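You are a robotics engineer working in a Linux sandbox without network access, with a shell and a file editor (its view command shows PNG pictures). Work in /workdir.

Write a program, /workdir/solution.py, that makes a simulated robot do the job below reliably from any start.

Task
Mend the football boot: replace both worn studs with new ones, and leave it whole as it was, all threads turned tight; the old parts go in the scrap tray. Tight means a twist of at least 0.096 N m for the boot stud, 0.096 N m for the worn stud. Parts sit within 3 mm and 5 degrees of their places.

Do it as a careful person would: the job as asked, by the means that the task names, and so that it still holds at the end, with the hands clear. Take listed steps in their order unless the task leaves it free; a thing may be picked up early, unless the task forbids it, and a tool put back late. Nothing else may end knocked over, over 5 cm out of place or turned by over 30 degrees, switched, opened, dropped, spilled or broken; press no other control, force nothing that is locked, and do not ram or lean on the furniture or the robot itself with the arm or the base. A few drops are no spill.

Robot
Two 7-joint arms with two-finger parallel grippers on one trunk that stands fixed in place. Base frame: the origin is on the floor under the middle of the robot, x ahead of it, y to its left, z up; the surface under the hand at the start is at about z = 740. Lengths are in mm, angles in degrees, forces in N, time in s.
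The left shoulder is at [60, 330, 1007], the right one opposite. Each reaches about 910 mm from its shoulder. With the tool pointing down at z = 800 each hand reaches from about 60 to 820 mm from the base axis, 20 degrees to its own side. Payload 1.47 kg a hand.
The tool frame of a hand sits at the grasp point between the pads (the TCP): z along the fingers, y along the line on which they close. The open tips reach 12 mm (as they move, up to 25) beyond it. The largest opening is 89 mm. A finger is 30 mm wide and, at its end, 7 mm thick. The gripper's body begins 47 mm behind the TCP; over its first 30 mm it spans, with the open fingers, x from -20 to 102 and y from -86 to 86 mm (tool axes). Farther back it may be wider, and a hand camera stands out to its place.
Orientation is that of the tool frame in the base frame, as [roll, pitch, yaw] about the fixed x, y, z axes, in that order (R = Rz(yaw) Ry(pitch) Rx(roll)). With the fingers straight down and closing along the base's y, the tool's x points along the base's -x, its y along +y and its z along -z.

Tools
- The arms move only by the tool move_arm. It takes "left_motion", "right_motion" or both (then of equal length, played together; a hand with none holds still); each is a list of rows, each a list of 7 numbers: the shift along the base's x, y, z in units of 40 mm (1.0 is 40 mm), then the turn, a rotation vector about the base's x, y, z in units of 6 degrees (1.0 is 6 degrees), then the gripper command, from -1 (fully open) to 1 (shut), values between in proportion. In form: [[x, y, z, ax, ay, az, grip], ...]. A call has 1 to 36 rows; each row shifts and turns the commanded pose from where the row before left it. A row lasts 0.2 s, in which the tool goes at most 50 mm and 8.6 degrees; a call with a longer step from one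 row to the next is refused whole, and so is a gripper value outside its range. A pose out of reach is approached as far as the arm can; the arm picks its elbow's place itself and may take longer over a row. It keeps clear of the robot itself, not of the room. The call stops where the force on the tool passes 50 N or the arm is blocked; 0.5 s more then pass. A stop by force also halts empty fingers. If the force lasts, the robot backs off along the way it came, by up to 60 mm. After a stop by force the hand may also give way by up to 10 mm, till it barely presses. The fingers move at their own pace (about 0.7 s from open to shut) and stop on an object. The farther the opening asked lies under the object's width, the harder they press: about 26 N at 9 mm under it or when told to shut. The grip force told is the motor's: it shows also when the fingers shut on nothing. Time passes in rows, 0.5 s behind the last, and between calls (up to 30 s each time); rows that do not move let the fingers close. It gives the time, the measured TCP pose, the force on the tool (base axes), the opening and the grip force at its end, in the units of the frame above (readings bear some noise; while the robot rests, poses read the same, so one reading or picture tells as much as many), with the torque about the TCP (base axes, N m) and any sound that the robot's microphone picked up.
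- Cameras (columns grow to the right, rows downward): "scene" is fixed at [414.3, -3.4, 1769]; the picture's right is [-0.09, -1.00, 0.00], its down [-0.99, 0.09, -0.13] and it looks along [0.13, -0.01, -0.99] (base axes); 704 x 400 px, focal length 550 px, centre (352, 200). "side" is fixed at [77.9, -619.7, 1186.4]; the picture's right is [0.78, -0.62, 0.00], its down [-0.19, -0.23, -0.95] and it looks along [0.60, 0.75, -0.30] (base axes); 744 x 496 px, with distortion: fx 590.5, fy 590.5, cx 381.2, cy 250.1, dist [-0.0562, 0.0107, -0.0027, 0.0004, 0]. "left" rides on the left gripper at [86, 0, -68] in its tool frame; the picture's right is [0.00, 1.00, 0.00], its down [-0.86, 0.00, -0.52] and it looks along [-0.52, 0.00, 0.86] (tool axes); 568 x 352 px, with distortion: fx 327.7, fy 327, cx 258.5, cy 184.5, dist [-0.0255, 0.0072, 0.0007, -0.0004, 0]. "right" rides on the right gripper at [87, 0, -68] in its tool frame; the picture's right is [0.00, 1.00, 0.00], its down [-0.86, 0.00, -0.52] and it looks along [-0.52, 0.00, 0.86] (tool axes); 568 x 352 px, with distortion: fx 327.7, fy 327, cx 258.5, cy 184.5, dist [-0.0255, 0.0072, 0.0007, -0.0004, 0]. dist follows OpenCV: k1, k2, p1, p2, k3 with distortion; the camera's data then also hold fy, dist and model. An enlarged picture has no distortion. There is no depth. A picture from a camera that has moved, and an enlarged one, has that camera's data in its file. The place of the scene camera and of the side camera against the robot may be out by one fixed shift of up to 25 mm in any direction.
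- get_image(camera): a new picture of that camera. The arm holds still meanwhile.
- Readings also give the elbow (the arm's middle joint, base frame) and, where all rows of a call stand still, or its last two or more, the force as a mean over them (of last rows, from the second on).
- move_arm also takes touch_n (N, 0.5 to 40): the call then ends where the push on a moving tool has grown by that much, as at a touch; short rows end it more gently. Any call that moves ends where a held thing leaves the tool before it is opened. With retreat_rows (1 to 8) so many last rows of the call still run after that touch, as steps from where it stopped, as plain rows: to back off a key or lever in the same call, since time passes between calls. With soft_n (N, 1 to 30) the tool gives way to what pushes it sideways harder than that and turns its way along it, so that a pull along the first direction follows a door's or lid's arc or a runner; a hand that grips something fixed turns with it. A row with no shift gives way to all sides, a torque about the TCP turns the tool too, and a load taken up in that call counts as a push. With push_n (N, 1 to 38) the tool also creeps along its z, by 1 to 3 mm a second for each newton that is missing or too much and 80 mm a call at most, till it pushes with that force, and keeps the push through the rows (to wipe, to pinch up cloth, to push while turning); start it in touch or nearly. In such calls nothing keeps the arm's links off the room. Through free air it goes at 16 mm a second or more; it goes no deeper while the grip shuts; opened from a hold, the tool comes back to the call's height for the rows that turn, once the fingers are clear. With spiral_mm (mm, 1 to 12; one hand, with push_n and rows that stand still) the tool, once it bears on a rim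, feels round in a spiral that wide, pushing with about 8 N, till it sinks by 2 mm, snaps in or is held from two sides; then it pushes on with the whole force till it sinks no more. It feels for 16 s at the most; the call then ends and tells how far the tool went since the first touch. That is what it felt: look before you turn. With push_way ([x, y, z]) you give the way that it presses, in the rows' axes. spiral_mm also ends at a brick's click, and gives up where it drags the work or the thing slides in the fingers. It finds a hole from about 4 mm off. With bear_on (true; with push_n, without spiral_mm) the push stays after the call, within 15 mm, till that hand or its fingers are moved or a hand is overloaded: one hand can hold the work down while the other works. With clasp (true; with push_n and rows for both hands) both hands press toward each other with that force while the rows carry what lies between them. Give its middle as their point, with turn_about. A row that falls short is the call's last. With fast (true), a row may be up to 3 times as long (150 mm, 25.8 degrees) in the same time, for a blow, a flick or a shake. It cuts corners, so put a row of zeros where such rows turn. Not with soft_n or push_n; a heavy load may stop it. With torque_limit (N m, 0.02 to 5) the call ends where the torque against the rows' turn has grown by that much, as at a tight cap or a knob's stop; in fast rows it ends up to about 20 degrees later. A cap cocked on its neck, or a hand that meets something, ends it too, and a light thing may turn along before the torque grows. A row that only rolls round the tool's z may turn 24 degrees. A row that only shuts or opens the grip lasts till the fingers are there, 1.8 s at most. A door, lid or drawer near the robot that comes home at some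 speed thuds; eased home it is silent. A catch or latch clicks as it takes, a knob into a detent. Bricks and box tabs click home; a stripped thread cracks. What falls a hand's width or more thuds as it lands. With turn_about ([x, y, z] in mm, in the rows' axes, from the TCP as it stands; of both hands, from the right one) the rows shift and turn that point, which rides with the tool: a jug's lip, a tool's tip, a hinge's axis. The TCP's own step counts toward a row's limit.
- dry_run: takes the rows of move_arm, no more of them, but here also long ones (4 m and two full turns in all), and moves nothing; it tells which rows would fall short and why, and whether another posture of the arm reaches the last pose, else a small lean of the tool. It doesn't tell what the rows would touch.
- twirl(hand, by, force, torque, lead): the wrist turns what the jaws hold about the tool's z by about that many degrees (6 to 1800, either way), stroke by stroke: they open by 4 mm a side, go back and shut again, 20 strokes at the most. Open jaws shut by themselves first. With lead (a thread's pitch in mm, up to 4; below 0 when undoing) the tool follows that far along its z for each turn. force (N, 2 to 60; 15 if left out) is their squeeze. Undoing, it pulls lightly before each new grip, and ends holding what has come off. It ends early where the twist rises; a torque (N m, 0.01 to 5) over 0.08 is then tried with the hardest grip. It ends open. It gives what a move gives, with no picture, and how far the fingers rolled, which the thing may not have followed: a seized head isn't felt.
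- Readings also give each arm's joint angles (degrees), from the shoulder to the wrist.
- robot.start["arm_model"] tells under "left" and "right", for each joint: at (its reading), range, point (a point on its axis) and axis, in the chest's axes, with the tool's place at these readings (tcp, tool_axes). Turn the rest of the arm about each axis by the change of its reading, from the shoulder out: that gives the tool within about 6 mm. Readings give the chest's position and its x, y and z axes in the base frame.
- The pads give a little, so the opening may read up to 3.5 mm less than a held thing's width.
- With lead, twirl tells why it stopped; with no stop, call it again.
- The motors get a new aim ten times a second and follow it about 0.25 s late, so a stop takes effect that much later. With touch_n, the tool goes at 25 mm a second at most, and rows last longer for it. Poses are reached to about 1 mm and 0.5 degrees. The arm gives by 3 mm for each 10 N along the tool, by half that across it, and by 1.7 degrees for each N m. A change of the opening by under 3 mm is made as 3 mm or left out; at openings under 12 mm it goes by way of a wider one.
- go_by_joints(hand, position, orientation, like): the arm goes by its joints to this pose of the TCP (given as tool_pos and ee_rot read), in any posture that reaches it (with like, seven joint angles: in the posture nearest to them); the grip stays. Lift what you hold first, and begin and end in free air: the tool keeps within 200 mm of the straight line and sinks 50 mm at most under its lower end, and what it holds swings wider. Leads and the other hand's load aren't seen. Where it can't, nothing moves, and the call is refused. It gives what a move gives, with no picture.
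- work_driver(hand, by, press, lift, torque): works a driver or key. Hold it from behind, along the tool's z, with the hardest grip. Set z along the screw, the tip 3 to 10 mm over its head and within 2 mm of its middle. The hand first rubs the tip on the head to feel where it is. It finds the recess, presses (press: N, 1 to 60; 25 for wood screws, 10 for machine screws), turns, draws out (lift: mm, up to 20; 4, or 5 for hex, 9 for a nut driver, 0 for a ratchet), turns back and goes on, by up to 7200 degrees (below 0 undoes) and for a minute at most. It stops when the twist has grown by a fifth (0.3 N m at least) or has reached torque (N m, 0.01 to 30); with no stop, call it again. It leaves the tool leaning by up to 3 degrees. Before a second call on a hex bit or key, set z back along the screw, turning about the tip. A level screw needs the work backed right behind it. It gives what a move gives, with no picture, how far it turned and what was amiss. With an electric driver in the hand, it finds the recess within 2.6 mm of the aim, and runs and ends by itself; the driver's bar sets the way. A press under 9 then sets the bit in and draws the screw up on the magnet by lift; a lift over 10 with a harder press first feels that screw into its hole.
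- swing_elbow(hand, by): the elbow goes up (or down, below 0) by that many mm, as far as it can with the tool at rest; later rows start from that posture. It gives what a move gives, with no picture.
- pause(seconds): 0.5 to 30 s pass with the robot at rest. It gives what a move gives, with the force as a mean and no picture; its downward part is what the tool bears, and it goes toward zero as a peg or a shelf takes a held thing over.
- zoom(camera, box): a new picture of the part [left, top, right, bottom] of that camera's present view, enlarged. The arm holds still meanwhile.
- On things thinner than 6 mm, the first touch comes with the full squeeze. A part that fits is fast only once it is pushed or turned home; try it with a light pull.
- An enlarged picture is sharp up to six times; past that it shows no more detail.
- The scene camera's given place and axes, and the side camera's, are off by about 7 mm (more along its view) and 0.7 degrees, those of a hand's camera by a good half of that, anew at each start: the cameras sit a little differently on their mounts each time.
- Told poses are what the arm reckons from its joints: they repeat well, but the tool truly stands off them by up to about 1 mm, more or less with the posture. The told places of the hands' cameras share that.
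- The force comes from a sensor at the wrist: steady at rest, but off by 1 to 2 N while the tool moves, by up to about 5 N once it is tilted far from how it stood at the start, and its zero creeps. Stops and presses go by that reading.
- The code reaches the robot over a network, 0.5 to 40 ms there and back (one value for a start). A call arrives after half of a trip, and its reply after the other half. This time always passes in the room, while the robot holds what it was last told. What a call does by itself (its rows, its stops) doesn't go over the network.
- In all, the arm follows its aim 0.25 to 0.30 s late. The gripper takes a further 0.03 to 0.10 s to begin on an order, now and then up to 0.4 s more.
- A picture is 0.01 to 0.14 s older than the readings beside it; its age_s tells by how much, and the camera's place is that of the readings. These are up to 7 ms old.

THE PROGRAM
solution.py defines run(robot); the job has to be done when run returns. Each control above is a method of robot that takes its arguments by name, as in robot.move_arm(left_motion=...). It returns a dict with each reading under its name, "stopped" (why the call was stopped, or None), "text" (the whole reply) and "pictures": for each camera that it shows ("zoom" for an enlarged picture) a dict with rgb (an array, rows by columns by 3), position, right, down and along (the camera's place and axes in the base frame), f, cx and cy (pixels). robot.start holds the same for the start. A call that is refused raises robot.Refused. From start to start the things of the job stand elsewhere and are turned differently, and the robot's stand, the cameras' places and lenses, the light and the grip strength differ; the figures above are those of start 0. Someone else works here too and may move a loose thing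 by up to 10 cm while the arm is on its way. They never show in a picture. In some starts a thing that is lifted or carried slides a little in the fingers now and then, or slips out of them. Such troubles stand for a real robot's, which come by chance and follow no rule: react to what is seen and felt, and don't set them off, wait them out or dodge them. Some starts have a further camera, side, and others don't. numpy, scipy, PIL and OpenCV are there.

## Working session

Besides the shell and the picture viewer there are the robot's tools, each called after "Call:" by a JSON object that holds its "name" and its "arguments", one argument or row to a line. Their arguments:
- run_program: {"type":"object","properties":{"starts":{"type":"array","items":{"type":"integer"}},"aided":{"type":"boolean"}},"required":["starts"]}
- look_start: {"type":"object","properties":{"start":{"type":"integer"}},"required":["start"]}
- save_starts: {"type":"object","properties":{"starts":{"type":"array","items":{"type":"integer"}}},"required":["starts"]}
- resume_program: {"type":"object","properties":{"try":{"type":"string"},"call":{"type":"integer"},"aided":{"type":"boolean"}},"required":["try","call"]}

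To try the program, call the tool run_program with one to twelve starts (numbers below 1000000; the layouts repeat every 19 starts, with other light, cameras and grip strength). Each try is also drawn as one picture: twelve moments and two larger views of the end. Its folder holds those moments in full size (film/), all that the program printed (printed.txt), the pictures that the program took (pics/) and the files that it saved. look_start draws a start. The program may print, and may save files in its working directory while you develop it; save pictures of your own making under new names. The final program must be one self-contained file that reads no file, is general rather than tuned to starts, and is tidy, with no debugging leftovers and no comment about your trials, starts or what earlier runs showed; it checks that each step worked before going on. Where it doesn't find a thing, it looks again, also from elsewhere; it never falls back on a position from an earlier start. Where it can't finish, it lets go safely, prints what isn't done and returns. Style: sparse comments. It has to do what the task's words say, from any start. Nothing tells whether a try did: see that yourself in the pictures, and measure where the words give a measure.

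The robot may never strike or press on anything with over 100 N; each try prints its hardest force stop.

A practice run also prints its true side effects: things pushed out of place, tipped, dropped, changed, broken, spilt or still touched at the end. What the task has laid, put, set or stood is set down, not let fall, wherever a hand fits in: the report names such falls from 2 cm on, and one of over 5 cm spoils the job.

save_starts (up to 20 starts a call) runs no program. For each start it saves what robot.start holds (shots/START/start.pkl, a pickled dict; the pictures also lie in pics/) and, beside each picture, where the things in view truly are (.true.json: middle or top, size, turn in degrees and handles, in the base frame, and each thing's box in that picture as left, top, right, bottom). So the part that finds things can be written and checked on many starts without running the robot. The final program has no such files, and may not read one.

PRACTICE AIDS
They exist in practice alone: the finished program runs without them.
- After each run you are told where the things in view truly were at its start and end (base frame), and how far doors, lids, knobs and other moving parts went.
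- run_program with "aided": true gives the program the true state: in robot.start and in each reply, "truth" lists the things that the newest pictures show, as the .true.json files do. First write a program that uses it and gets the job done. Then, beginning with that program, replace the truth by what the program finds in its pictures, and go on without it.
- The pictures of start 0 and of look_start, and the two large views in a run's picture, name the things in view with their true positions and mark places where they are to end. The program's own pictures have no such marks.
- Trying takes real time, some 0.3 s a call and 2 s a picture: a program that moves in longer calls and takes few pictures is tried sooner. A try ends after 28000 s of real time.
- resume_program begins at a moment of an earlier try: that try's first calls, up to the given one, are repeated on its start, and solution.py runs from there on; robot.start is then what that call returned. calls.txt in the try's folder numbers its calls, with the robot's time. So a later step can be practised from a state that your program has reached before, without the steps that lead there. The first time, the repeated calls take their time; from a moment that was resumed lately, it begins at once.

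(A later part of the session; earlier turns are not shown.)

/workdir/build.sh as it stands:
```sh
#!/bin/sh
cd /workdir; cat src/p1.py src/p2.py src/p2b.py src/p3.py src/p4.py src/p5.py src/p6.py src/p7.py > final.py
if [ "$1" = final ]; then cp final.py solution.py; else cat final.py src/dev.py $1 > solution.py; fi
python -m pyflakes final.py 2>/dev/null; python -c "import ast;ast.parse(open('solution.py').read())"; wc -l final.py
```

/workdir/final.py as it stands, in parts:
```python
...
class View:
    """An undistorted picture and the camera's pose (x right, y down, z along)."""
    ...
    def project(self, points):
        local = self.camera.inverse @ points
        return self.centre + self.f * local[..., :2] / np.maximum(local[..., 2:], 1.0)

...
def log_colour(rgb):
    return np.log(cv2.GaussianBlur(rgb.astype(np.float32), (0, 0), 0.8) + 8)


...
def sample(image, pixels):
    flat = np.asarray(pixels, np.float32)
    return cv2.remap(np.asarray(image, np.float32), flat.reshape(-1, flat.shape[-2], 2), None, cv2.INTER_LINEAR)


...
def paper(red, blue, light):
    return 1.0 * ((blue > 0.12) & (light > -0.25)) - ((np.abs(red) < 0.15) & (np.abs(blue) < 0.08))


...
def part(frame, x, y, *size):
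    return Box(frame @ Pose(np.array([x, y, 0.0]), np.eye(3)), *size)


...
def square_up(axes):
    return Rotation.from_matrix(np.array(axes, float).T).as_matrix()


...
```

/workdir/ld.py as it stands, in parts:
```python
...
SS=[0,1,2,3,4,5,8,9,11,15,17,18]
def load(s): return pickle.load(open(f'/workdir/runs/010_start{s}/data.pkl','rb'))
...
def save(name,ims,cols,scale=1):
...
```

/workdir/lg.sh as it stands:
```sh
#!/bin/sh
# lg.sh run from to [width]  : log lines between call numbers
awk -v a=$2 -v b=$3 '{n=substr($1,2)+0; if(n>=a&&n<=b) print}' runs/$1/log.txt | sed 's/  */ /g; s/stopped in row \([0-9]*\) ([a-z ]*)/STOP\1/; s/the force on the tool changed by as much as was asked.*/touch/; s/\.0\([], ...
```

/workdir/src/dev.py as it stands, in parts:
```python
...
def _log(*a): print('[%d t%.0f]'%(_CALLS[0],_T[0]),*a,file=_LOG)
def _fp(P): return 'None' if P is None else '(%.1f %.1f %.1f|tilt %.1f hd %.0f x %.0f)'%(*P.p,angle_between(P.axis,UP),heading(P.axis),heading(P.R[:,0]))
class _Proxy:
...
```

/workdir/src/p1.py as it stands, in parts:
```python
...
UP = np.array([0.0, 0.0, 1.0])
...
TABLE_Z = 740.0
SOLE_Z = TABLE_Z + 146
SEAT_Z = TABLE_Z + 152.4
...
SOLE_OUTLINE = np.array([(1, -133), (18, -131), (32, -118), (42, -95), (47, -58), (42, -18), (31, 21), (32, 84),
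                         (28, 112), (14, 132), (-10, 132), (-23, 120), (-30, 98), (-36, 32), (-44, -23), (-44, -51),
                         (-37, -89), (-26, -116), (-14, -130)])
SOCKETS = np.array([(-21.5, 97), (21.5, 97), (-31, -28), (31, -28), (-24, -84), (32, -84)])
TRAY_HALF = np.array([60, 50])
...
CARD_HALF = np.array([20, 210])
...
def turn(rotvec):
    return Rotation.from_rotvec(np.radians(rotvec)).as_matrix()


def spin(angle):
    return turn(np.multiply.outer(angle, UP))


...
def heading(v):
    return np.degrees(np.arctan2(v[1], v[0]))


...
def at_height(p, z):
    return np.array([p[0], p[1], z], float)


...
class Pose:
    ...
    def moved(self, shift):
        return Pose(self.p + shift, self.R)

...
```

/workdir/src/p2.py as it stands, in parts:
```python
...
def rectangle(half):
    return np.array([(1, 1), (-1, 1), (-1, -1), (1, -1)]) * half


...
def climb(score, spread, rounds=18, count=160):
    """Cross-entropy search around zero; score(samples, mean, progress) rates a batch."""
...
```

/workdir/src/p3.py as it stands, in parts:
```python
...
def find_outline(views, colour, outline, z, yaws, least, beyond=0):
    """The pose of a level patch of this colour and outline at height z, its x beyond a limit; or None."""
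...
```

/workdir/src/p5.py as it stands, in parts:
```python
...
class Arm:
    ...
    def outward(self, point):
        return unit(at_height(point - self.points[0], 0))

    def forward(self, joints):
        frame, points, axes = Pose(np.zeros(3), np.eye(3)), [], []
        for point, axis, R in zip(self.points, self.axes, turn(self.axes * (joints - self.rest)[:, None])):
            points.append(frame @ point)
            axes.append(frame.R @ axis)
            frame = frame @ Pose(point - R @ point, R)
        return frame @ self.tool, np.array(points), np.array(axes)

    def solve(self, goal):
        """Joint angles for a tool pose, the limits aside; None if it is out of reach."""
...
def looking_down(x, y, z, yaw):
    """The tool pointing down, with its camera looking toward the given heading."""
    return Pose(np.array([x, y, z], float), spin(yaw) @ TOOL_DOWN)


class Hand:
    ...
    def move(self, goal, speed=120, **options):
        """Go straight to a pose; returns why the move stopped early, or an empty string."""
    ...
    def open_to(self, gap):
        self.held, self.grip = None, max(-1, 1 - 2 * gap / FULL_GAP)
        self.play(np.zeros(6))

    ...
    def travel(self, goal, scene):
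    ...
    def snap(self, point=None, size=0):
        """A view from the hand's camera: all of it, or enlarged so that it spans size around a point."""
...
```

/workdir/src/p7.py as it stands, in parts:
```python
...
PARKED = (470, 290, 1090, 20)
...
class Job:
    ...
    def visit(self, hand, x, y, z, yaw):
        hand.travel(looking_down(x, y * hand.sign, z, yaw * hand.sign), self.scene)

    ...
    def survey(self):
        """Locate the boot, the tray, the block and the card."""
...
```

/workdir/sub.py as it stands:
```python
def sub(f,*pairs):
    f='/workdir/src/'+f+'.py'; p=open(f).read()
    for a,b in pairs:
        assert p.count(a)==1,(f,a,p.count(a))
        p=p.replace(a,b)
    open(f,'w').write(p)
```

View /workdir/runs/013_start15/film.png

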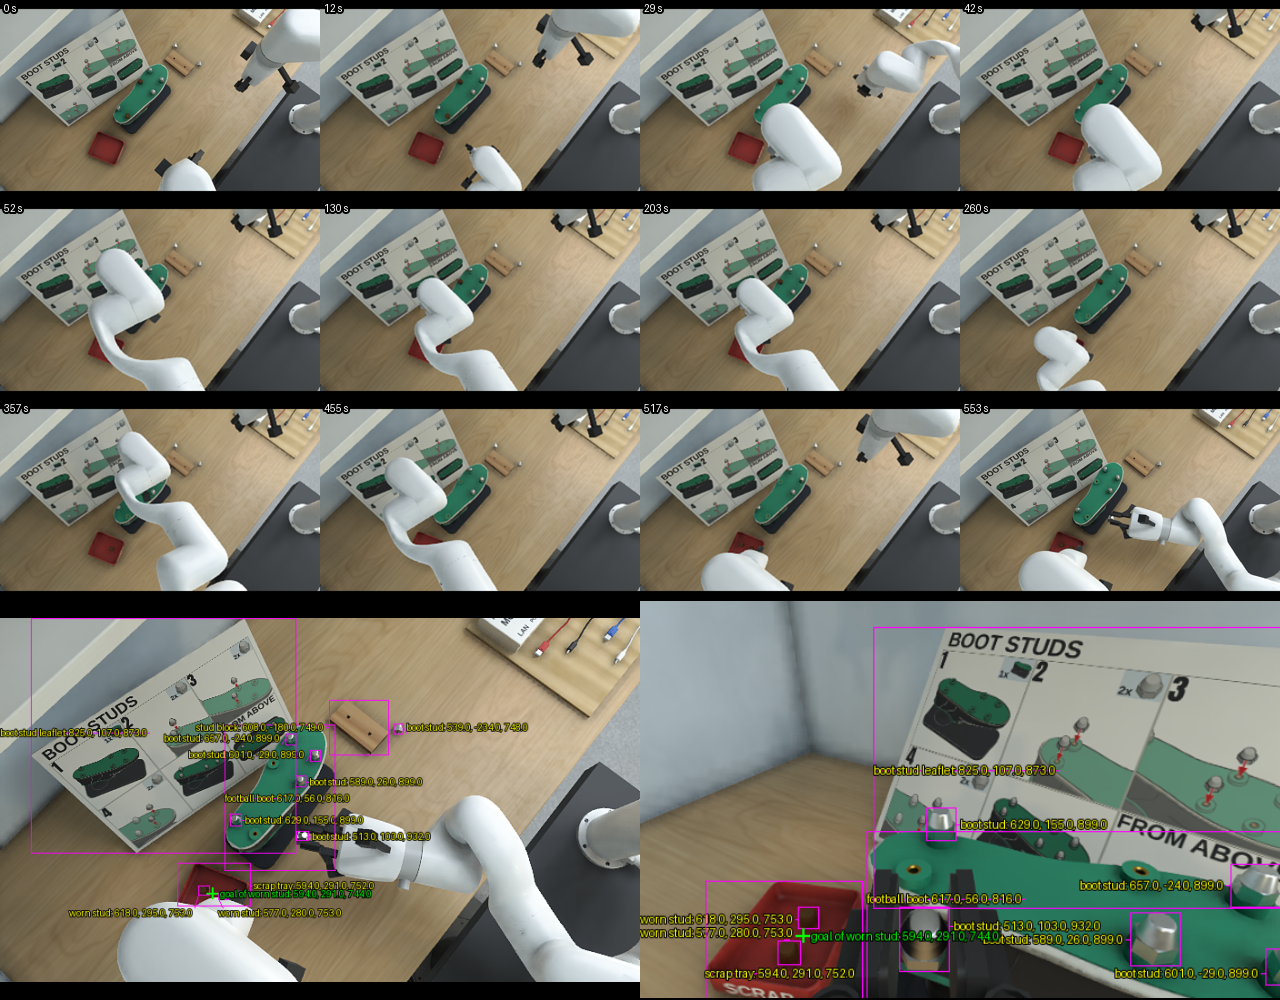

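```bash
cd /workdir
python - <<'E'
import pickle,numpy as np
s=pickle.load(open('shots/0/start.pkl','rb')); m=s['arm_model']['right']
for k in m: print(k,np.round(m[k],1).tolist())
import json,glob
for f in sorted(glob.glob('shots/*/pics/*.true.json'),key=lambda f:int(f.split('/')[1])):
    for t in json.load(open(f))['things']:
        if 'leaflet' in t['name']: print(f.split('/')[1],f.split('_')[-1][:5],t['centre'],t['yaw'],t.get('tilt'),t['size'],t.get('foot_top_z'))
E
cat > x1.py <<'E'

def run(robot):
    job=Job(_Proxy(robot)); job.survey(); h=job.right; sc=job.scene; sc.card=None
    job.visit(job.left,*PARKED); h.open_to(19)
    socket=sc.boot@[*SOCKETS[0],SEAT_Z]
    out=h.arm.outward(socket)
    for dyaw,theta in ((0,90),(0,98),(-15,95),(15,95)):
        way=spin(dyaw)@out
        stage=looking_down(*(socket-way*160)[:2],1010,heading(way)+180)
        h.travel(stage,sc)
        level=Pose(socket-way*85+UP*55,turn(np.cross(way,UP)*theta)@stage.R)
        _log('goal',_fp(level),np.round(h.arm.solve(level)))
        for f in (.33,.66,1):
            h.move(Pose(stage.p+(level.p-stage.p)*f,turn(np.cross(way,UP)*theta*f)@stage.R))
        low=level.moved(way*45-UP*32)
        _log('goal',_fp(low),np.round(h.arm.solve(low)))
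        h.move(low,50,touch_n=8); _log(_fp(h.pose),'wrist',h.arm.forward(h.joints)[1][[3,5]].round())
        job.left.snap()
        h.move(level); h.move(stage)
    print('ok')
E
./build.sh x1.py
```

```text
at [70.3, -26.6, -27.6, 102.6, -12.2, 101.0, -137.2]
range [[-175.0, 175.0], [-116.0, 118.0], [-175.0, 175.0], [-3.0, 181.0], [-175.0, 175.0], [-95.0, 178.0], [-175.0, 175.0]]
point [[60.0, -330.0, 0.0], [60.0, -330.0, 0.0], [15.7, -453.8, 261.9], [52.6, -422.8, 282.7], [299.4, -216.0, 422.9], [299.4, -216.0, 422.9], [355.1, -164.2, 326.0]]
axis [[0.0, 0.0, 1.0], [-0.9, 0.3, 0.0], [-0.2, -0.4, 0.9], [-0.7, 0.7, 0.2], [0.7, 0.7, 0.2], [-0.7, 0.7, 0.0], [0.0, 0.0, -1.0]]
1312 final.pyTraceback (most recent call last):
  File "<stdin>", line 3, in <module>
    return _wrapfunc(a, 'round', decimals=decimals, out=out)
    return _wrapit(obj, method, *args, **kwds)
    result = getattr(arr, method)(*args, **kwds)
numpy._core._exceptions._UFuncOutputCastingError: Cannot cast ufunc 'multiply' output from dtype('float64') to dtype('bool') with casting rule 'same_kind'
```

Call:
{"name": "run_program", "arguments": {
  "starts": [15,11]
}}

```text
start 15: the program ran to its end; ended at 67 s after 40 calls; force stops 0; side effects: none; picture: runs/014_start15/film.png
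truly, at the start (base frame, mm): boot stud middle [539.0, -234.0, 748.0], turned 33.0 degrees; boot stud middle [629.0, 148.0, 899.0], turned -90.0 degrees; boot stud middle [577.0, 23.0, 899.0], turned -90.0 degrees; boot stud middle [676.0, -232.0, 748.0], turned -146.0 degrees; boot stud middle [584.0, -33.0, 899.0], turned -90.0 degrees; boot stud middle [640.0, -33.0, 899.0], turned -90.0 degrees; worn stud middle [586.0, 148.0, 896.0], turned -90.0 degrees; worn stud middle [639.0, 23.0, 896.0], turned -90.0 degrees; scrap tray top [594.0, 291.0, 744.0], turned -70.0 degrees; stud block middle [608.0, -180.0, 749.0], turned -90.0 degrees; football boot middle [608.0, 51.0, 816.0], turned -90.0 degrees
truly, at the end (base frame, mm): boot stud middle [539.0, -234.0, 748.0], turned 33.0 degrees; boot stud middle [629.0, 148.0, 899.0], turned -90.0 degrees; boot stud middle [577.0, 23.0, 899.0], turned -90.0 degrees; boot stud middle [676.0, -232.0, 748.0], turned -146.0 degrees; boot stud middle [584.0, -33.0, 899.0], turned -90.0 degrees; boot stud middle [640.0, -33.0, 899.0], turned -90.0 degrees; worn stud middle [586.0, 148.0, 896.0], turned -90.0 degrees; worn stud middle [639.0, 23.0, 896.0], turned -90.0 degrees; scrap tray top [594.0, 291.0, 744.0], turned -70.0 degrees; football boot middle [608.0, 51.0, 816.0], turned -90.0 degrees; stud block middle [608.0, -180.0, 749.0], turned -90.0 degrees; scrap tray middle [594.0, 291.0, 752.0], turned -70.0 degrees; boot stud leaflet middle [825.0, 107.0, 873.0], turned -102.0 degrees
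ok

start 11: the program ran to its end; ended at 69 s after 43 calls; force stops 0; side effects: none; picture: runs/014_start11/film.png
truly, at the start (base frame, mm): boot stud middle [726.0, -226.0, 749.0], turned 41.0 degrees; boot stud middle [679.0, 48.0, 899.0], turned -90.0 degrees; boot stud middle [627.0, -77.0, 899.0], turned -90.0 degrees; boot stud middle [685.0, -277.0, 764.0], turned 80.0 degrees; boot stud middle [634.0, -133.0, 899.0], turned -90.0 degrees; boot stud middle [690.0, -133.0, 899.0], turned -90.0 degrees; worn stud middle [636.0, 48.0, 896.0], turned -90.0 degrees; worn stud middle [689.0, -77.0, 896.0], turned -90.0 degrees; scrap tray top [688.0, 190.0, 744.0], turned -84.0 degrees; stud block middle [656.0, -272.0, 749.0], turned -100.0 degrees; football boot middle [658.0, -49.0, 816.0], turned -90.0 degrees
truly, at the end (base frame, mm): boot stud middle [726.0, -226.0, 749.0], turned 41.0 degrees; boot stud middle [679.0, 48.0, 899.0], turned -90.0 degrees; boot stud middle [627.0, -77.0, 899.0], turned -90.0 degrees; boot stud middle [685.0, -277.0, 764.0], turned 80.0 degrees; boot stud middle [634.0, -133.0, 899.0], turned -90.0 degrees; boot stud middle [690.0, -133.0, 899.0], turned -90.0 degrees; worn stud middle [636.0, 48.0, 896.0], turned -90.0 degrees; worn stud middle [689.0, -77.0, 896.0], turned -90.0 degrees; scrap tray top [688.0, 190.0, 744.0], turned -84.0 degrees; football boot middle [658.0, -49.0, 816.0], turned -90.0 degrees; stud block middle [656.0, -272.0, 749.0], turned -100.0 degrees; scrap tray middle [688.0, 190.0, 752.0], turned -84.0 degrees; boot stud leaflet middle [914.0, -2.0, 873.0], turned -93.0 degrees
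ok
```

```bash
cd /workdir && ./lg.sh 014_start15 7 50 150; ./lg.sh 014_start11 7 50 150 | grep -A2 goal | head -24
```

```text
[7 t6] go_by l [469.8,290.8,1090.4] e [-0.2,0.8,0.4] g 88.8 F [0.1,0.2,0.3] q [6,-13,0,110,0,83,-154] [1,0,0,0,0,0,0] 
[8 t7] move_ r [449.9,-169.8,1099.9] e [-0.1,0.2,-0.1] g 18.8 F [0,0.1,0] q [23,-11,0,106,0,84,-158] 
[9 t11] go_by r [472.3,37.8,1010] e [0.4,0,0] g 18.8 F [0.1,-0.1,-0.1] q [42,15,0,91,0,74,0] [0,0,0,0,0,0,0] 
[9 t11] goal (527.8 87.7 947.4|tilt 90.0 hd 42 x -113) [ 42. 42. 0. 126. 0. -78. 0.]
[10 t13] move_ r [490.5,54.2,989] e [0.2,-0.1,-0.3] g 18.8 F [-0.3,-0.2,-0.2] q [42,2,0,123,0,26,0] 
[11 t14] move_ r [508.4,70.8,969.5] e [-0.4,0,0.8] g 18.8 F [-0.2,-0.2,0.2] q [41,11,1,138,1,-29,-1] 
[12 t16] move_ r [527.9,87.6,948.1] e [0.1,-0.1,0.7] g 18.8 F [-0.2,-0.4,-0.1] q [41,42,1,126,0,-78,-1] 
[12 t16] goal (561.4 117.7 915.4|tilt 90.0 hd 42 x -113) [ 42. 51. 0. 114. 0. -75. 0.]
[13 t19] move_ r [561.4,117.6,915.8] e [0,-0.1,0.4] g 18.8 F [-0.3,-0.3,-0.4] q [41,51,1,114,0,-75,-1] {'touch_n': 8} 
[13 t19] (561.4 117.6 915.8|tilt 89.9 hd 42 x -164) wrist [[ 257. -158. 1149.]
[15 t20] move_ r [527.7,87.6,948] e [-0.1,-0.1,0.6] g 18.8 F [-0.2,-0.5,0.1] q [42,42,0,126,0,-78,0] 
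[16 t24] move_ r [471.6,37.8,1011.4] e [-0.3,0,1.4] g 18.8 F [0.1,0,0.2] q [40,15,3,91,-1,74,1] 
[16 t24] goal (527.8 87.7 947.4|tilt 82.0 hd 42 x -138) [ 42. 49. 0. 121. 0. -88. 0.]
[17 t26] move_ r [490.2,53.8,990.7] e [-0.1,-0.5,1.4] g 18.8 F [-0.1,-0.2,0.4] q [39,1,3,125,0,21,0] 
[18 t28] move_ r [509.3,70.2,970.2] e [0.5,-0.6,1.5] g 18.8 F [0,-0.3,-0.1] q [40,14,2,139,0,-38,0] 
[19 t29] move_ r [528.3,88.2,947.3] e [0.5,0.5,-0.1] g 18.8 F [-0.1,-0.5,-0.2] q [42,49,0,121,0,-87,0] 
[19 t29] goal (561.4 117.7 915.4|tilt 82.0 hd 42 x -138) [ 42. 58. 0. 107. 0. -83. 0.]
[20 t32] move_ r [561.4,117.6,915.8] e [0,-0.1,0.4] g 18.8 F [0,-0.5,-0.1] q [42,58,0,107,0,-83,0] {'touch_n': 8} 
[20 t32] (561.4 117.6 915.8|tilt 82.0 hd 42 x -139) wrist [[ 267. -147. 1118.]
[22 t33] move_ r [527.4,87.6,947.8] e [-0.4,-0.1,0.4] g 18.8 F [-0.3,-0.6,0.1] q [41,49,0,121,0,-87,0] 
[23 t37] move_ r [471.7,38,1009.9] e [-0.2,0.2,-0.1] g 18.8 F [0.1,-0.2,-0.2] q [42,15,0,91,0,74,0] 
[24 t38] go_by r [448.3,72.3,1009.6] e [-0,-0,-0.4] g 18.8 F [0.2,-0.2,0.2] q [46,16,0,89,0,74,19] [0,0,0,0,0,0,0] 
[24 t38] goal (515.3 106.1 947.4|tilt 85.0 hd 27 x -153) [ 55. 48. 0. 118. 28. -83. -7.]
[25 t40] move_ r [469.9,83.9,990] e [-0.5,0.4,0.7] g 18.8 F [0,-0.2,0] q [49,4,-2,120,-22,28,38] 
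[26 t42] move_ r [492.8,95.5,969.2] e [0.3,0.9,0.5] g 18.8 F [0,-0.4,0.2] q [53,8,-8,122,-124,19,135] 
[27 t44] move_ r [515.9,106.8,948.8] e [0.6,0.7,1.4] g 18.8 F [-0.3,-0.7,0.1] q [55,21,-3,130,-153,68,168] 
[27 t44] goal (555.5 126.3 915.4|tilt 85.0 hd 27 x -153) [ 52. 57. 0. 105. 26. -79. -8.]
[28 t47] move_ r [555.5,126,914.6] e [0,-0.3,-0.8] g 18.8 F [-0.1,-0.6,0] q [53,32,-3,120,-154,68,169] {'touch_n': 8} 
[28 t47] (555.5 126.0 914.6|tilt 84.8 hd 26 x -157) wrist [[ 1.810e+02 -1.730e+02 1.229e+03]
[30 t48] move_ r [514.5,105.6,946.5] e [-0.8,-0.5,-0.9] g 18.8 F [-0.1,-0.5,0.1] q [55,21,-2,130,-152,69,167] 
[31 t52] move_ r [447.2,71.8,1009.4] e [-1.1,-0.5,-0.6] g 18.8 F [0.1,-0.4,0.1] q [47,16,-1,90,0,74,19] 
[32 t52] move_ r [446.8,71.5,1008.6] e [-0.4,-0.3,-0.8] g 18.8 F [-0.1,-0.2,0.2] q [47,16,-1,90,0,74,19] 
[33 t54] go_by r [503.6,10.3,1009.8] e [0.1,-0.2,-0.2] g 18.8 F [0,-0.2,0.1] q [38,16,-1,90,0,74,-19] [1,0,-1,0,0,0,0] 
[33 t54] goal (544.6 73.3 947.4|tilt 85.0 hd 57 x -123) [ 29. 48. 0. 118. -28. -83. 7.]
[34 t56] move_ r [517.6,31.6,990.1] e [0.5,0.4,0.8] g 18.8 F [-0.1,-0.3,0.5] q [34,4,2,120,23,28,-38] 
[35 t58] move_ r [531.4,52.9,969.2] e [0.8,1,0.5] g 18.8 F [-0.1,-0.6,0.3] q [29,8,9,122,125,19,-136] 
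[36 t59] move_ r [545.5,73.8,948.6] e [0.9,0.5,1.2] g 18.8 F [-0.5,-0.5,-0.1] q [26,21,5,130,152,68,-168] 
[36 t59] goal (569.3 110.9 915.4|tilt 85.0 hd 57 x -123) [ 31. 57. 0. 105. -26. -79. 8.]
[37 t62] move_ r [560.6,98.3,927.3] e [-8.7,-12.6,11.9] g 18.8 F [-1.4,-0.6,1] q [28,28,6,123,154,68,-170] {'touch_n': 8} STOP5: touch
[37 t62] (560.6 98.3 927.3|tilt 85.0 hd 56 x -124) wrist [[ 220. -241. 1242.]
[39 t63] move_ r [544.9,72.8,946.9] e [0.3,-0.5,-0.5] g 18.8 F [-0.1,-0.5,0.1] q [26,21,5,130,151,68,-168] 
[40 t67] move_ r [502.6,10.1,1009.5] e [-0.9,-0.4,-0.5] g 18.8 F [-0.1,-0.3,0] q [35,16,2,90,0,74,-19] 
[10 t13] goal (558.6 -4.8 947.4|tilt 90.0 hd 33 x -25) [ 33. 39. 0. 133. 0. -82. -0.]
[11 t14] move_ r [516.2,-32.3,989.4] e [-0.3,-0,0.1] g 18.8 F [0.6,-0.2,-0.4] q [34,-4,-1,130,-1,24,1] 
[12 t16] move_ r [537.4,-19.1,968.8] e [0.2,-0.4,0.1] g 18.8 F [0.8,0.9,-1.3] q [33,7,1,145,0,-31,0] 
--
[13 t18] goal (596.3 19.8 915.4|tilt 90.0 hd 33 x -25) [ 33. 49. 0. 121. 0. -79. -0.]
[14 t20] move_ r [596.4,19.8,916] e [0.1,0,0.6] g 18.8 F [0.5,1.2,-1.4] q [30,48,4,121,-1,-79,-3] {'touch_n': 8} 
[14 t20] (596.4 19.8 916.0|tilt 90.0 hd 33 x 100) wrist [[ 279. -201. 1162.]
--
[18 t26] goal (558.6 -4.8 947.4|tilt 82.0 hd 33 x -147) [ 33. 47. 0. 128. 0. -92. -0.]
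[19 t28] move_ r [516.5,-32.8,990] e [-0,-0.5,0.7] g 18.8 F [0.5,0.6,-0.7] q [28,-5,6,132,1,20,-1] 
[20 t30] move_ r [537.6,-18.9,969.6] e [0.4,-0.2,0.9] g 18.8 F [0.7,0.6,-1.3] q [30,10,4,146,1,-40,-1] 
--
[21 t31] goal (596.3 19.8 915.4|tilt 82.0 hd 33 x -147) [ 33. 55. 0. 115. 0. -88. -0.]
[22 t34] move_ r [596.5,18.9,915.8] e [0.2,-0.9,0.4] g 18.8 F [0.1,1.4,-2.1] q [28,56,6,115,-2,-88,-4] {'touch_n': 8} 
[22 t34] (596.5 18.9 915.8|tilt 82.0 hd 33 x -145) wrist [[ 297. -198. 1129.]
--
[27 t41] goal (549.0 15.2 947.4|tilt 85.0 hd 18 x -162) [ 47. 45. 0. 125. 29. -87. -5.]
[28 t43] move_ r [501.1,-0.3,989.8] e [-0.2,0.1,0.5] g 18.8 F [0.3,0,-0.2] q [35,-2,3,127,-23,27,39] 
[29 t44] move_ r [524.5,7.5,968.7] e [-0.3,0.2,0] g 18.8 F [0.8,0.4,-1.4] q [32,2,6,129,-125,21,136] 
--
[30 t46] goal (591.8 29.2 915.4|tilt 85.0 hd 18 x -162) [ 44. 54. 0. 113. 26. -84. -6.]
[31 t49] move_ r [591.2,29.1,916] e [-0.6,-0.1,0.6] g 18.8 F [0.8,1,-2.1] q [37,27,5,127,-156,73,167] {'touch_n': 8} 
[31 t49] (591.2 29.1 916.0|tilt 84.9 hd 18 x -162) wrist [[ 201. -218. 1244.]
--
```

View /workdir/runs/014_start15/film.png

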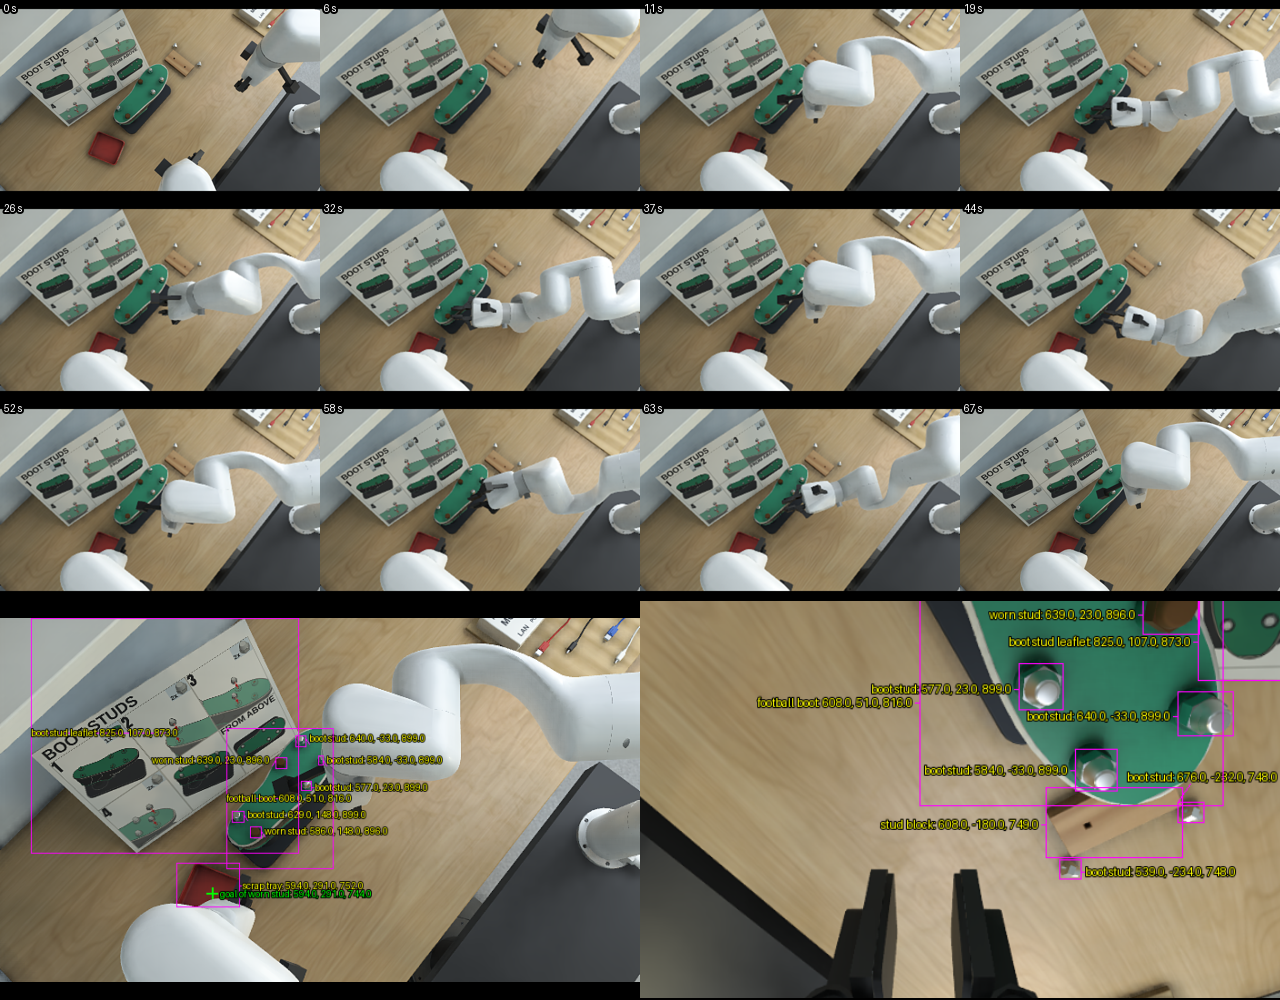

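```bash
cd /workdir
cat > tc.py <<'E'
import json,glob,sys
exec(open('final.py').read())
from ld import save,load,SS
from PIL import Image
def rv(f):
    j=json.load(open(f[:-4]+'.json')); j['rgb']=np.array(Image.open(f).convert('RGB'))
    v=View(j,Pose(np.array(j['position'],float),square_up([j[k] for k in('right','down','along')])))
    v.wood=np.median(log_colour(v.rgb[:120]).reshape(-1,3),0); return v
def orth(v,im,z=740):
    xs,ys=np.arange(1080,450,-2.),np.arange(420,-420,-2.)
    return sample(im,v.project(np.stack(np.broadcast_arrays(xs[:,None],ys[None],z),-1)))
if __name__=='__main__':
  ims=[]
  for d in ('013_start2','013_start15','013_start11'):
    for f in sorted(glob.glob(f'runs/{d}/pics/*zoom.png'))[:2]:
        v=rv(f); ims+=[orth(v,v.rgb).astype('u1'),((orth(v,paper(*v.tint))+1)*127).astype('u1')]
  save('a',ims,4,.75)
E
python tc.py
```

```text
(no output)
```

View /workdir/v/a.png

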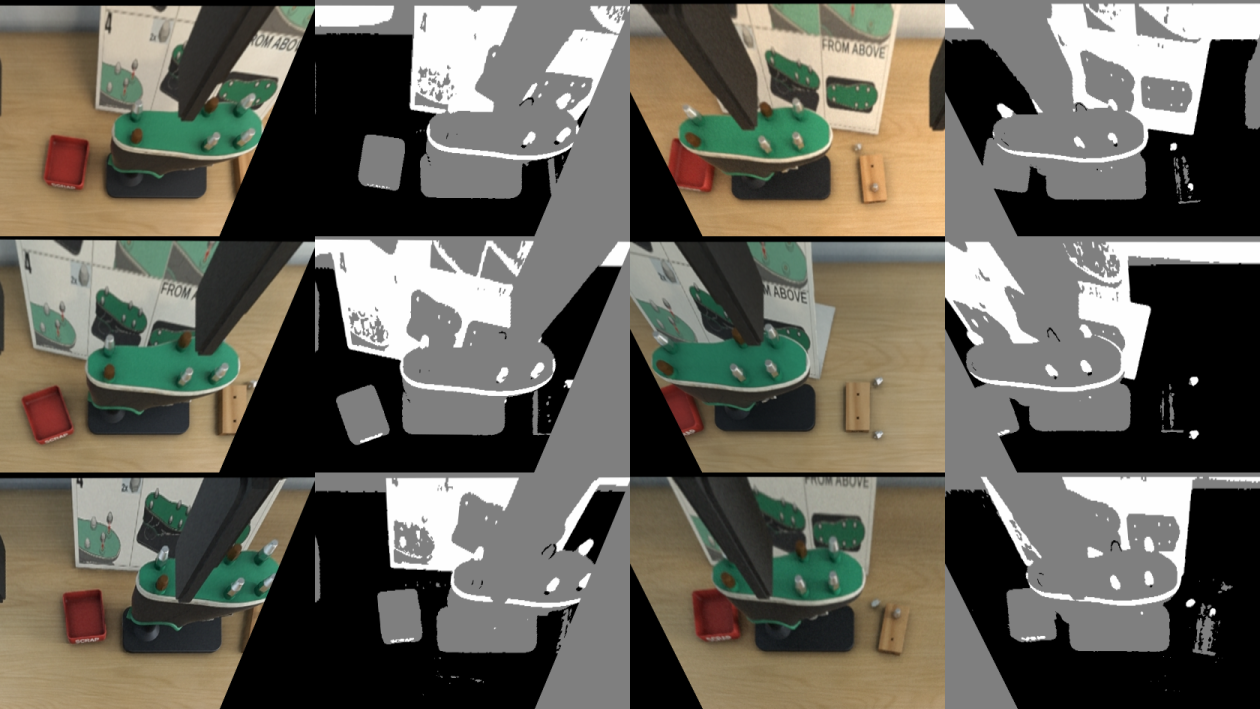

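```bash
cd /workdir && python - <<'E'
from sub import sub
sub('p1',('CARD_HALF = np.array([20, 210])','CARD_HALF_WIDTH = 212\nCARD_LEAN = 30'))
sub('p3',('def find_outline(views, colour, outline, z, yaws, least, beyond=0):','def find_outline(views, colour, outline, z, yaws, least):'),
(' at height z, its x beyond a limit; or None.',' at height z, or None.'),(' * (xs > beyond)',''),
('''def find_specks(''','''def find_tray(views):
    return find_outline(views, scarlet, rectangle(TRAY_HALF + [6, 3]), TABLE_Z + 17, range(0, 180, 6), 1.0)


def find_card(views, boot):
    """The pose of the lower edge of the card that leans behind the boot, or None."""
    def border(margin):
        half = CARD_HALF_WIDTH + margin
        points = [(0, y, -margin) for y in np.linspace(-half, half, 30)]
        points += [(0, y, z) for y in (-half, half) for z in np.linspace(10, 110, 15)]
        return points @ turn([0, CARD_LEAN, 0]).T

    def score(samples, margin):
        origins = at_height(boot.p, TABLE_Z) + samples[:, None] * [1, 1, 0]
        inner, outer = (border(m) @ spin(samples[:, 2]).transpose(0, 2, 1) + origins for m in (-margin, margin))
        return sum((sample(mark, view.project(inner)) - sample(mark, view.project(outer))).mean(1)
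                   for view, mark in zip(views, marks)) / len(views)

    marks = [cv2.GaussianBlur(np.float32(paper(*view.tint) * view.clear), (0, 0), 2) for view in views]
    grid = np.array(list(itertools.product(range(60, 280, 10), range(-200, 201, 10), range(-24, 25, 4))), float)
    rough = grid[score(grid, 14).argmax()]
    best = rough + climb(lambda samples, *_: score(rough + samples, 6), (8, 8, 3))
    if score(best[None], 8)[0] < 0.2:
        return None
    return Pose(at_height(boot.p, TABLE_Z) + best * [1, 1, 0], spin(best[2]))


def find_specks('''))
sub('p4',('''            leaning = self.card @ Pose(np.array([-CARD_HALF[0] - 3, 0, TABLE_Z]), turn([0, 30, 0]))
            boxes.append(part(leaning, 100, 0, (100, CARD_HALF[1] + 20), 0, 340))
''','''            leaning = self.card @ Pose(np.zeros(3), turn([0, CARD_LEAN, 0]))
            boxes.append(part(leaning, 96, 0, (100, CARD_HALF_WIDTH + 10), 0, 320))
'''))
sub('p7',('''find_outline(views, paper, rectangle(CARD_HALF), TABLE_Z, range(-30, 31, 6), 0.3,
                                  beyond=boot.p[0])''','find_card(views, boot)'),
('''def find_tray(views):
    return find_outline(views, scarlet, rectangle(TRAY_HALF + [6, 3]), TABLE_Z + 17, range(0, 180, 6), 1.0)


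''',''))
E
./build.sh; cat > tc2.py <<'E'
from tc import *
import time
from tv import calib,toolpose
for d,tr in (('013_start2',(852,-51,-98)),('013_start0',(834,-61,-95)),('013_start15',(825,107,-102)),('013_start11',(914,-2,-93))):
    V=[rv(f) for f in sorted(glob.glob(f'runs/{d}/pics/*zoom.png'))[:2]]
    b=find_outline(V,green,SOLE_OUTLINE,SOLE_Z,range(0,360,6),1.0); t=time.time(); c=find_card(V,b)
    print(d,(c@[77,0,0]).round(),round(heading(c.R[:,0])-90),tr,round(time.time()-t,1))
ims=[]
for s in SS:
    D=load(s); V=[]
    for sh in D['shots'][:2]:
        j=sh['pic']; v=View(j,Pose(np.array(j['position'],float),square_up([j[k] for k in('right','down','along')]))); v.wood=np.median(log_colour(v.rgb[:120]).reshape(-1,3),0); V.append(v)
    b=find_outline(V,green,SOLE_OUTLINE,SOLE_Z,range(0,360,6),1.0); c=find_card(V,b)
    print(s,c and ((c@[77,0,0]).round(),round(heading(c.R[:,0])-90)),[(t['centre'],t['yaw']) for t in D['truth'] if 'leaf' in t['name']])
    for v in V:
        im=v.rgb.copy()
        if c: cv2.polylines(im,[v.project(c@(np.array([(0,-212,150),(0,-212,0),(0,212,0),(0,212,150)])@turn([0,30,0]).T)).astype('i4')],False,(255,0,255),2)
        ims.append(im[100:])
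save('a',ims,4,.5)
E
python tc2.py
```

```text
1335 final.py
013_start2 [830. -47. 740.] -99 (852, -51, -98) 0.2
013_start0 [815. -59. 740.] -95 (834, -61, -95) 0.1
013_start15 [814. 108. 740.] -102 (825, 107, -102) 0.1
013_start11 [909.  -9. 740.] -87 (914, -2, -93) 0.1
0 (array([815., -60., 740.]), -94) [([834.0, -61.0, 873.0], -95.0)]
1 (array([853.,  37., 740.]), -94) [([865.0, 35.0, 873.0], -95.0)]
2 (array([829., -48., 740.]), -98) [([852.0, -51.0, 873.0], -98.0)]
3 (array([889.,  96., 740.]), -90) [([905.0, 93.0, 873.0], -91.0)]
4 (array([ 813., -113.,  740.]), -91) [([837.0, -111.0, 873.0], -91.0)]
5 (array([ 862., -123.,  740.]), -92) [([883.0, -129.0, 873.0], -92.0)]
8 (array([800., -66., 740.]), -94) [([820.0, -70.0, 873.0], -94.0)]
9 (array([849., 102., 740.]), -95) [([866.0, 98.0, 873.0], -95.0)]
11 (array([896.,   5., 740.]), -92) [([914.0, -2.0, 873.0], -93.0)]
15 (array([815., 105., 740.]), -101) [([825.0, 107.0, 873.0], -102.0)]
17 (array([829.,  13., 740.]), -92) [([853.0, 8.0, 873.0], -91.0)]
18 (array([ 867., -181.,  740.]), -87) [([888.0, -184.0, 873.0], -86.0)]
```

View /workdir/v/a.png

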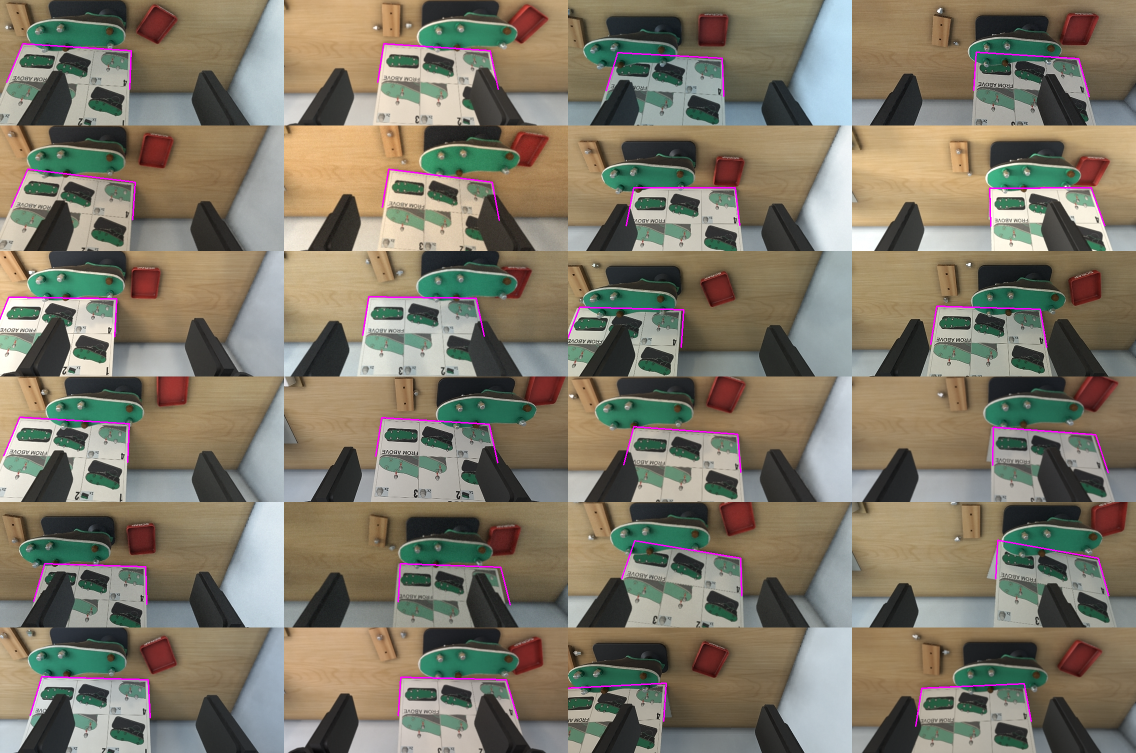

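```bash
cd /workdir && grep -n -E 'SETBACK in next|slipped|passed its' runs/013_start11/log.txt | cut -c1-120 | head -12; ./lg.sh 013_start11 259 268 170 | grep -v SETB; ./lg.sh 013_start11 296 305 170 | grep -v SETB
```

```text
316:[261 t687] ! SETBACK in next_step go_by_joints was refused: it found no way there; nothing moved
321:[263 t690] ! SETBACK in set_down a stud slipped from the right hand
322:[263 t690] ! SETBACK in put_on_table a stud slipped from the right hand
374:[298 t774] ! SETBACK in next_step go_by_joints was refused: it found no way there; nothing moved
377:[299 t778]     move_ r [338.7, -261.1, 772.0] e [-94.8, -119.7, -58.2] g 16.8 F [-2.3, 0.4, 4.1] q [3, 8, -5, 147, 3
378:[299 t778] ! SETBACK in set_down the right hand did not arrive: stopped in row 13 (right hand): the force on the too
379:[299 t778] ! SETBACK in put_on_table the right hand did not arrive: stopped in row 13 (right hand): the force on the
421:[328 t809] ! SETBACK in next_step neither hand can grasp a new stud
489:[381 t932] ! SETBACK in next_step the right hand did not arrive: it fell short
551:[434 t1116] ! SETBACK in next_step neither hand can grasp a new stud
579:[456 t1141] ! SETBACK in next_step neither hand can grasp a new stud
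605:[477 t1162] ! SETBACK in next_step neither hand can grasp a new stud
[259 t684] grip o054_grip (-14.0 -0.0 18.8|tilt 80.1 hd 0 x -177) -> (-13.7 -0.2 18.5|tilt 78.8 hd 1 x -176) m 0.79
[259 t684] > insert right 0
[260 t687] move_ r [446.1,-80.2,830.4] e [-1.1,-0.1,0.4] g 19.6 F [0,-0.8,-0.9] q [32,8,-1,133,9,36,120] 
[261 t687] REFUSED go_by_joints {'hand': 'right','position': [505.7921696448445,4.526679500540581,876.8630158584622],'like': [45.890462382430314,19.07996047393746,0,143.1
[261 t687] > put_on_table right
[261 t687] > set_down right
[262 t689] move_ r [411.1,-130.5,802.5] e [-35,-50.3,-27.9] g 0.0 F [-1.4,-0.8,-0.3] q [22,20,-4,122,28,66,125] STOP8: the held thing left the tool; the commanded pose is
[263 t690] move_ r [411.1,-130.5,802.6] e [0,0,0.1] g 30.0 F [-1.1,-0.6,-0.6] q [22,20,-4,122,28,66,125] 
[264 t691] move_ l [470,289.9,1090] e [0.6,-0.2,0] g 30.0 F [0.3,0.2,0] q [6,-13,0,110,0,82,-154] 
[265 t692] go_by l [449.9,169.3,1099.7] e [-0.1,-0.7,-0.3] g 30.0 F [0.2,0.5,-0.3] q [22,-11,1,107,0,84,-157] [-1,0,1,0,0,0,0] 
[267 t693] move_ r [427,-139.4,830.5] e [0.2,-0.1,0.5] g 30.0 F [-1.4,-0.6,-0.5] q [21,19,-6,118,26,71,126] 
[268 t699] go_by r [450.2,-170.2,1100.4] e [0.2,-0.2,0.4] g 30.0 F [-0.2,-1.2,-0.4] q [20,-11,2,106,0,84,-158] [-2,0,2,0,0,0,0] 
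[296 t772] grip o063_grip (-13.8 0.0 19.2|tilt 81.3 hd -0 x -179) -> (-13.6 0.3 18.9|tilt 79.4 hd -1 x 175) m 0.75
[296 t772] > insert right 0
[297 t774] move_ r [433.5,-141.4,830.2] e [-0.1,0.8,0.2] g 19.6 F [0,-0.8,-0.9] q [18,0,8,144,3,30,160] 
[298 t774] REFUSED go_by_joints {'hand': 'right','position': [590.6772901291093,32.031489324410494,938.5276384591018],'like': [44.60800033093753,21.24712215400612,0,122.5
[298 t774] > put_on_table right
[298 t774] > set_down right
[299 t778] move_ r [338.7,-261.1,772] e [-94.8,-119.7,-58.2] g 16.8 F [-2.3,0.4,4.1] q [3,8,-5,147,32,55,156] STOP13: the force on the tool passed its limit at 53 N (the 
[300 t779] move_ r [338.3,-261.2,772.5] e [-0.4,-0.1,0.5] g 28.8 F [-1.8,-0.2,1.5] q [3,8,-6,147,32,55,156] 
[301 t780] move_ l [470,289.9,1089.8] e [0.4,0,0.1] g 30.0 F [-0.2,-0.2,0] q [9,-13,-3,110,-1,83,-154] 
[302 t781] go_by l [449.9,168.9,1099.7] e [-0.1,-1.1,-0.3] g 30.0 F [0.5,-0.3,-0.9] q [22,-11,1,107,0,84,-158] [-1,0,1,0,0,0,0] 
[304 t782] move_ r [363.2,-292.7,829.1] e [-0.5,-0.2,-0.9] g 28.8 F [-1.4,-0.8,-0.9] q [0,2,-9,140,25,66,160] 
[305 t789] go_by r [449.5,-169.9,1099.6] e [-0.5,0.1,-0.4] g 28.8 F [-0.1,-0.5,-0.8] q [22,-11,0,107,0,84,-158] [0,0,0,0,0,0,0] 
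```

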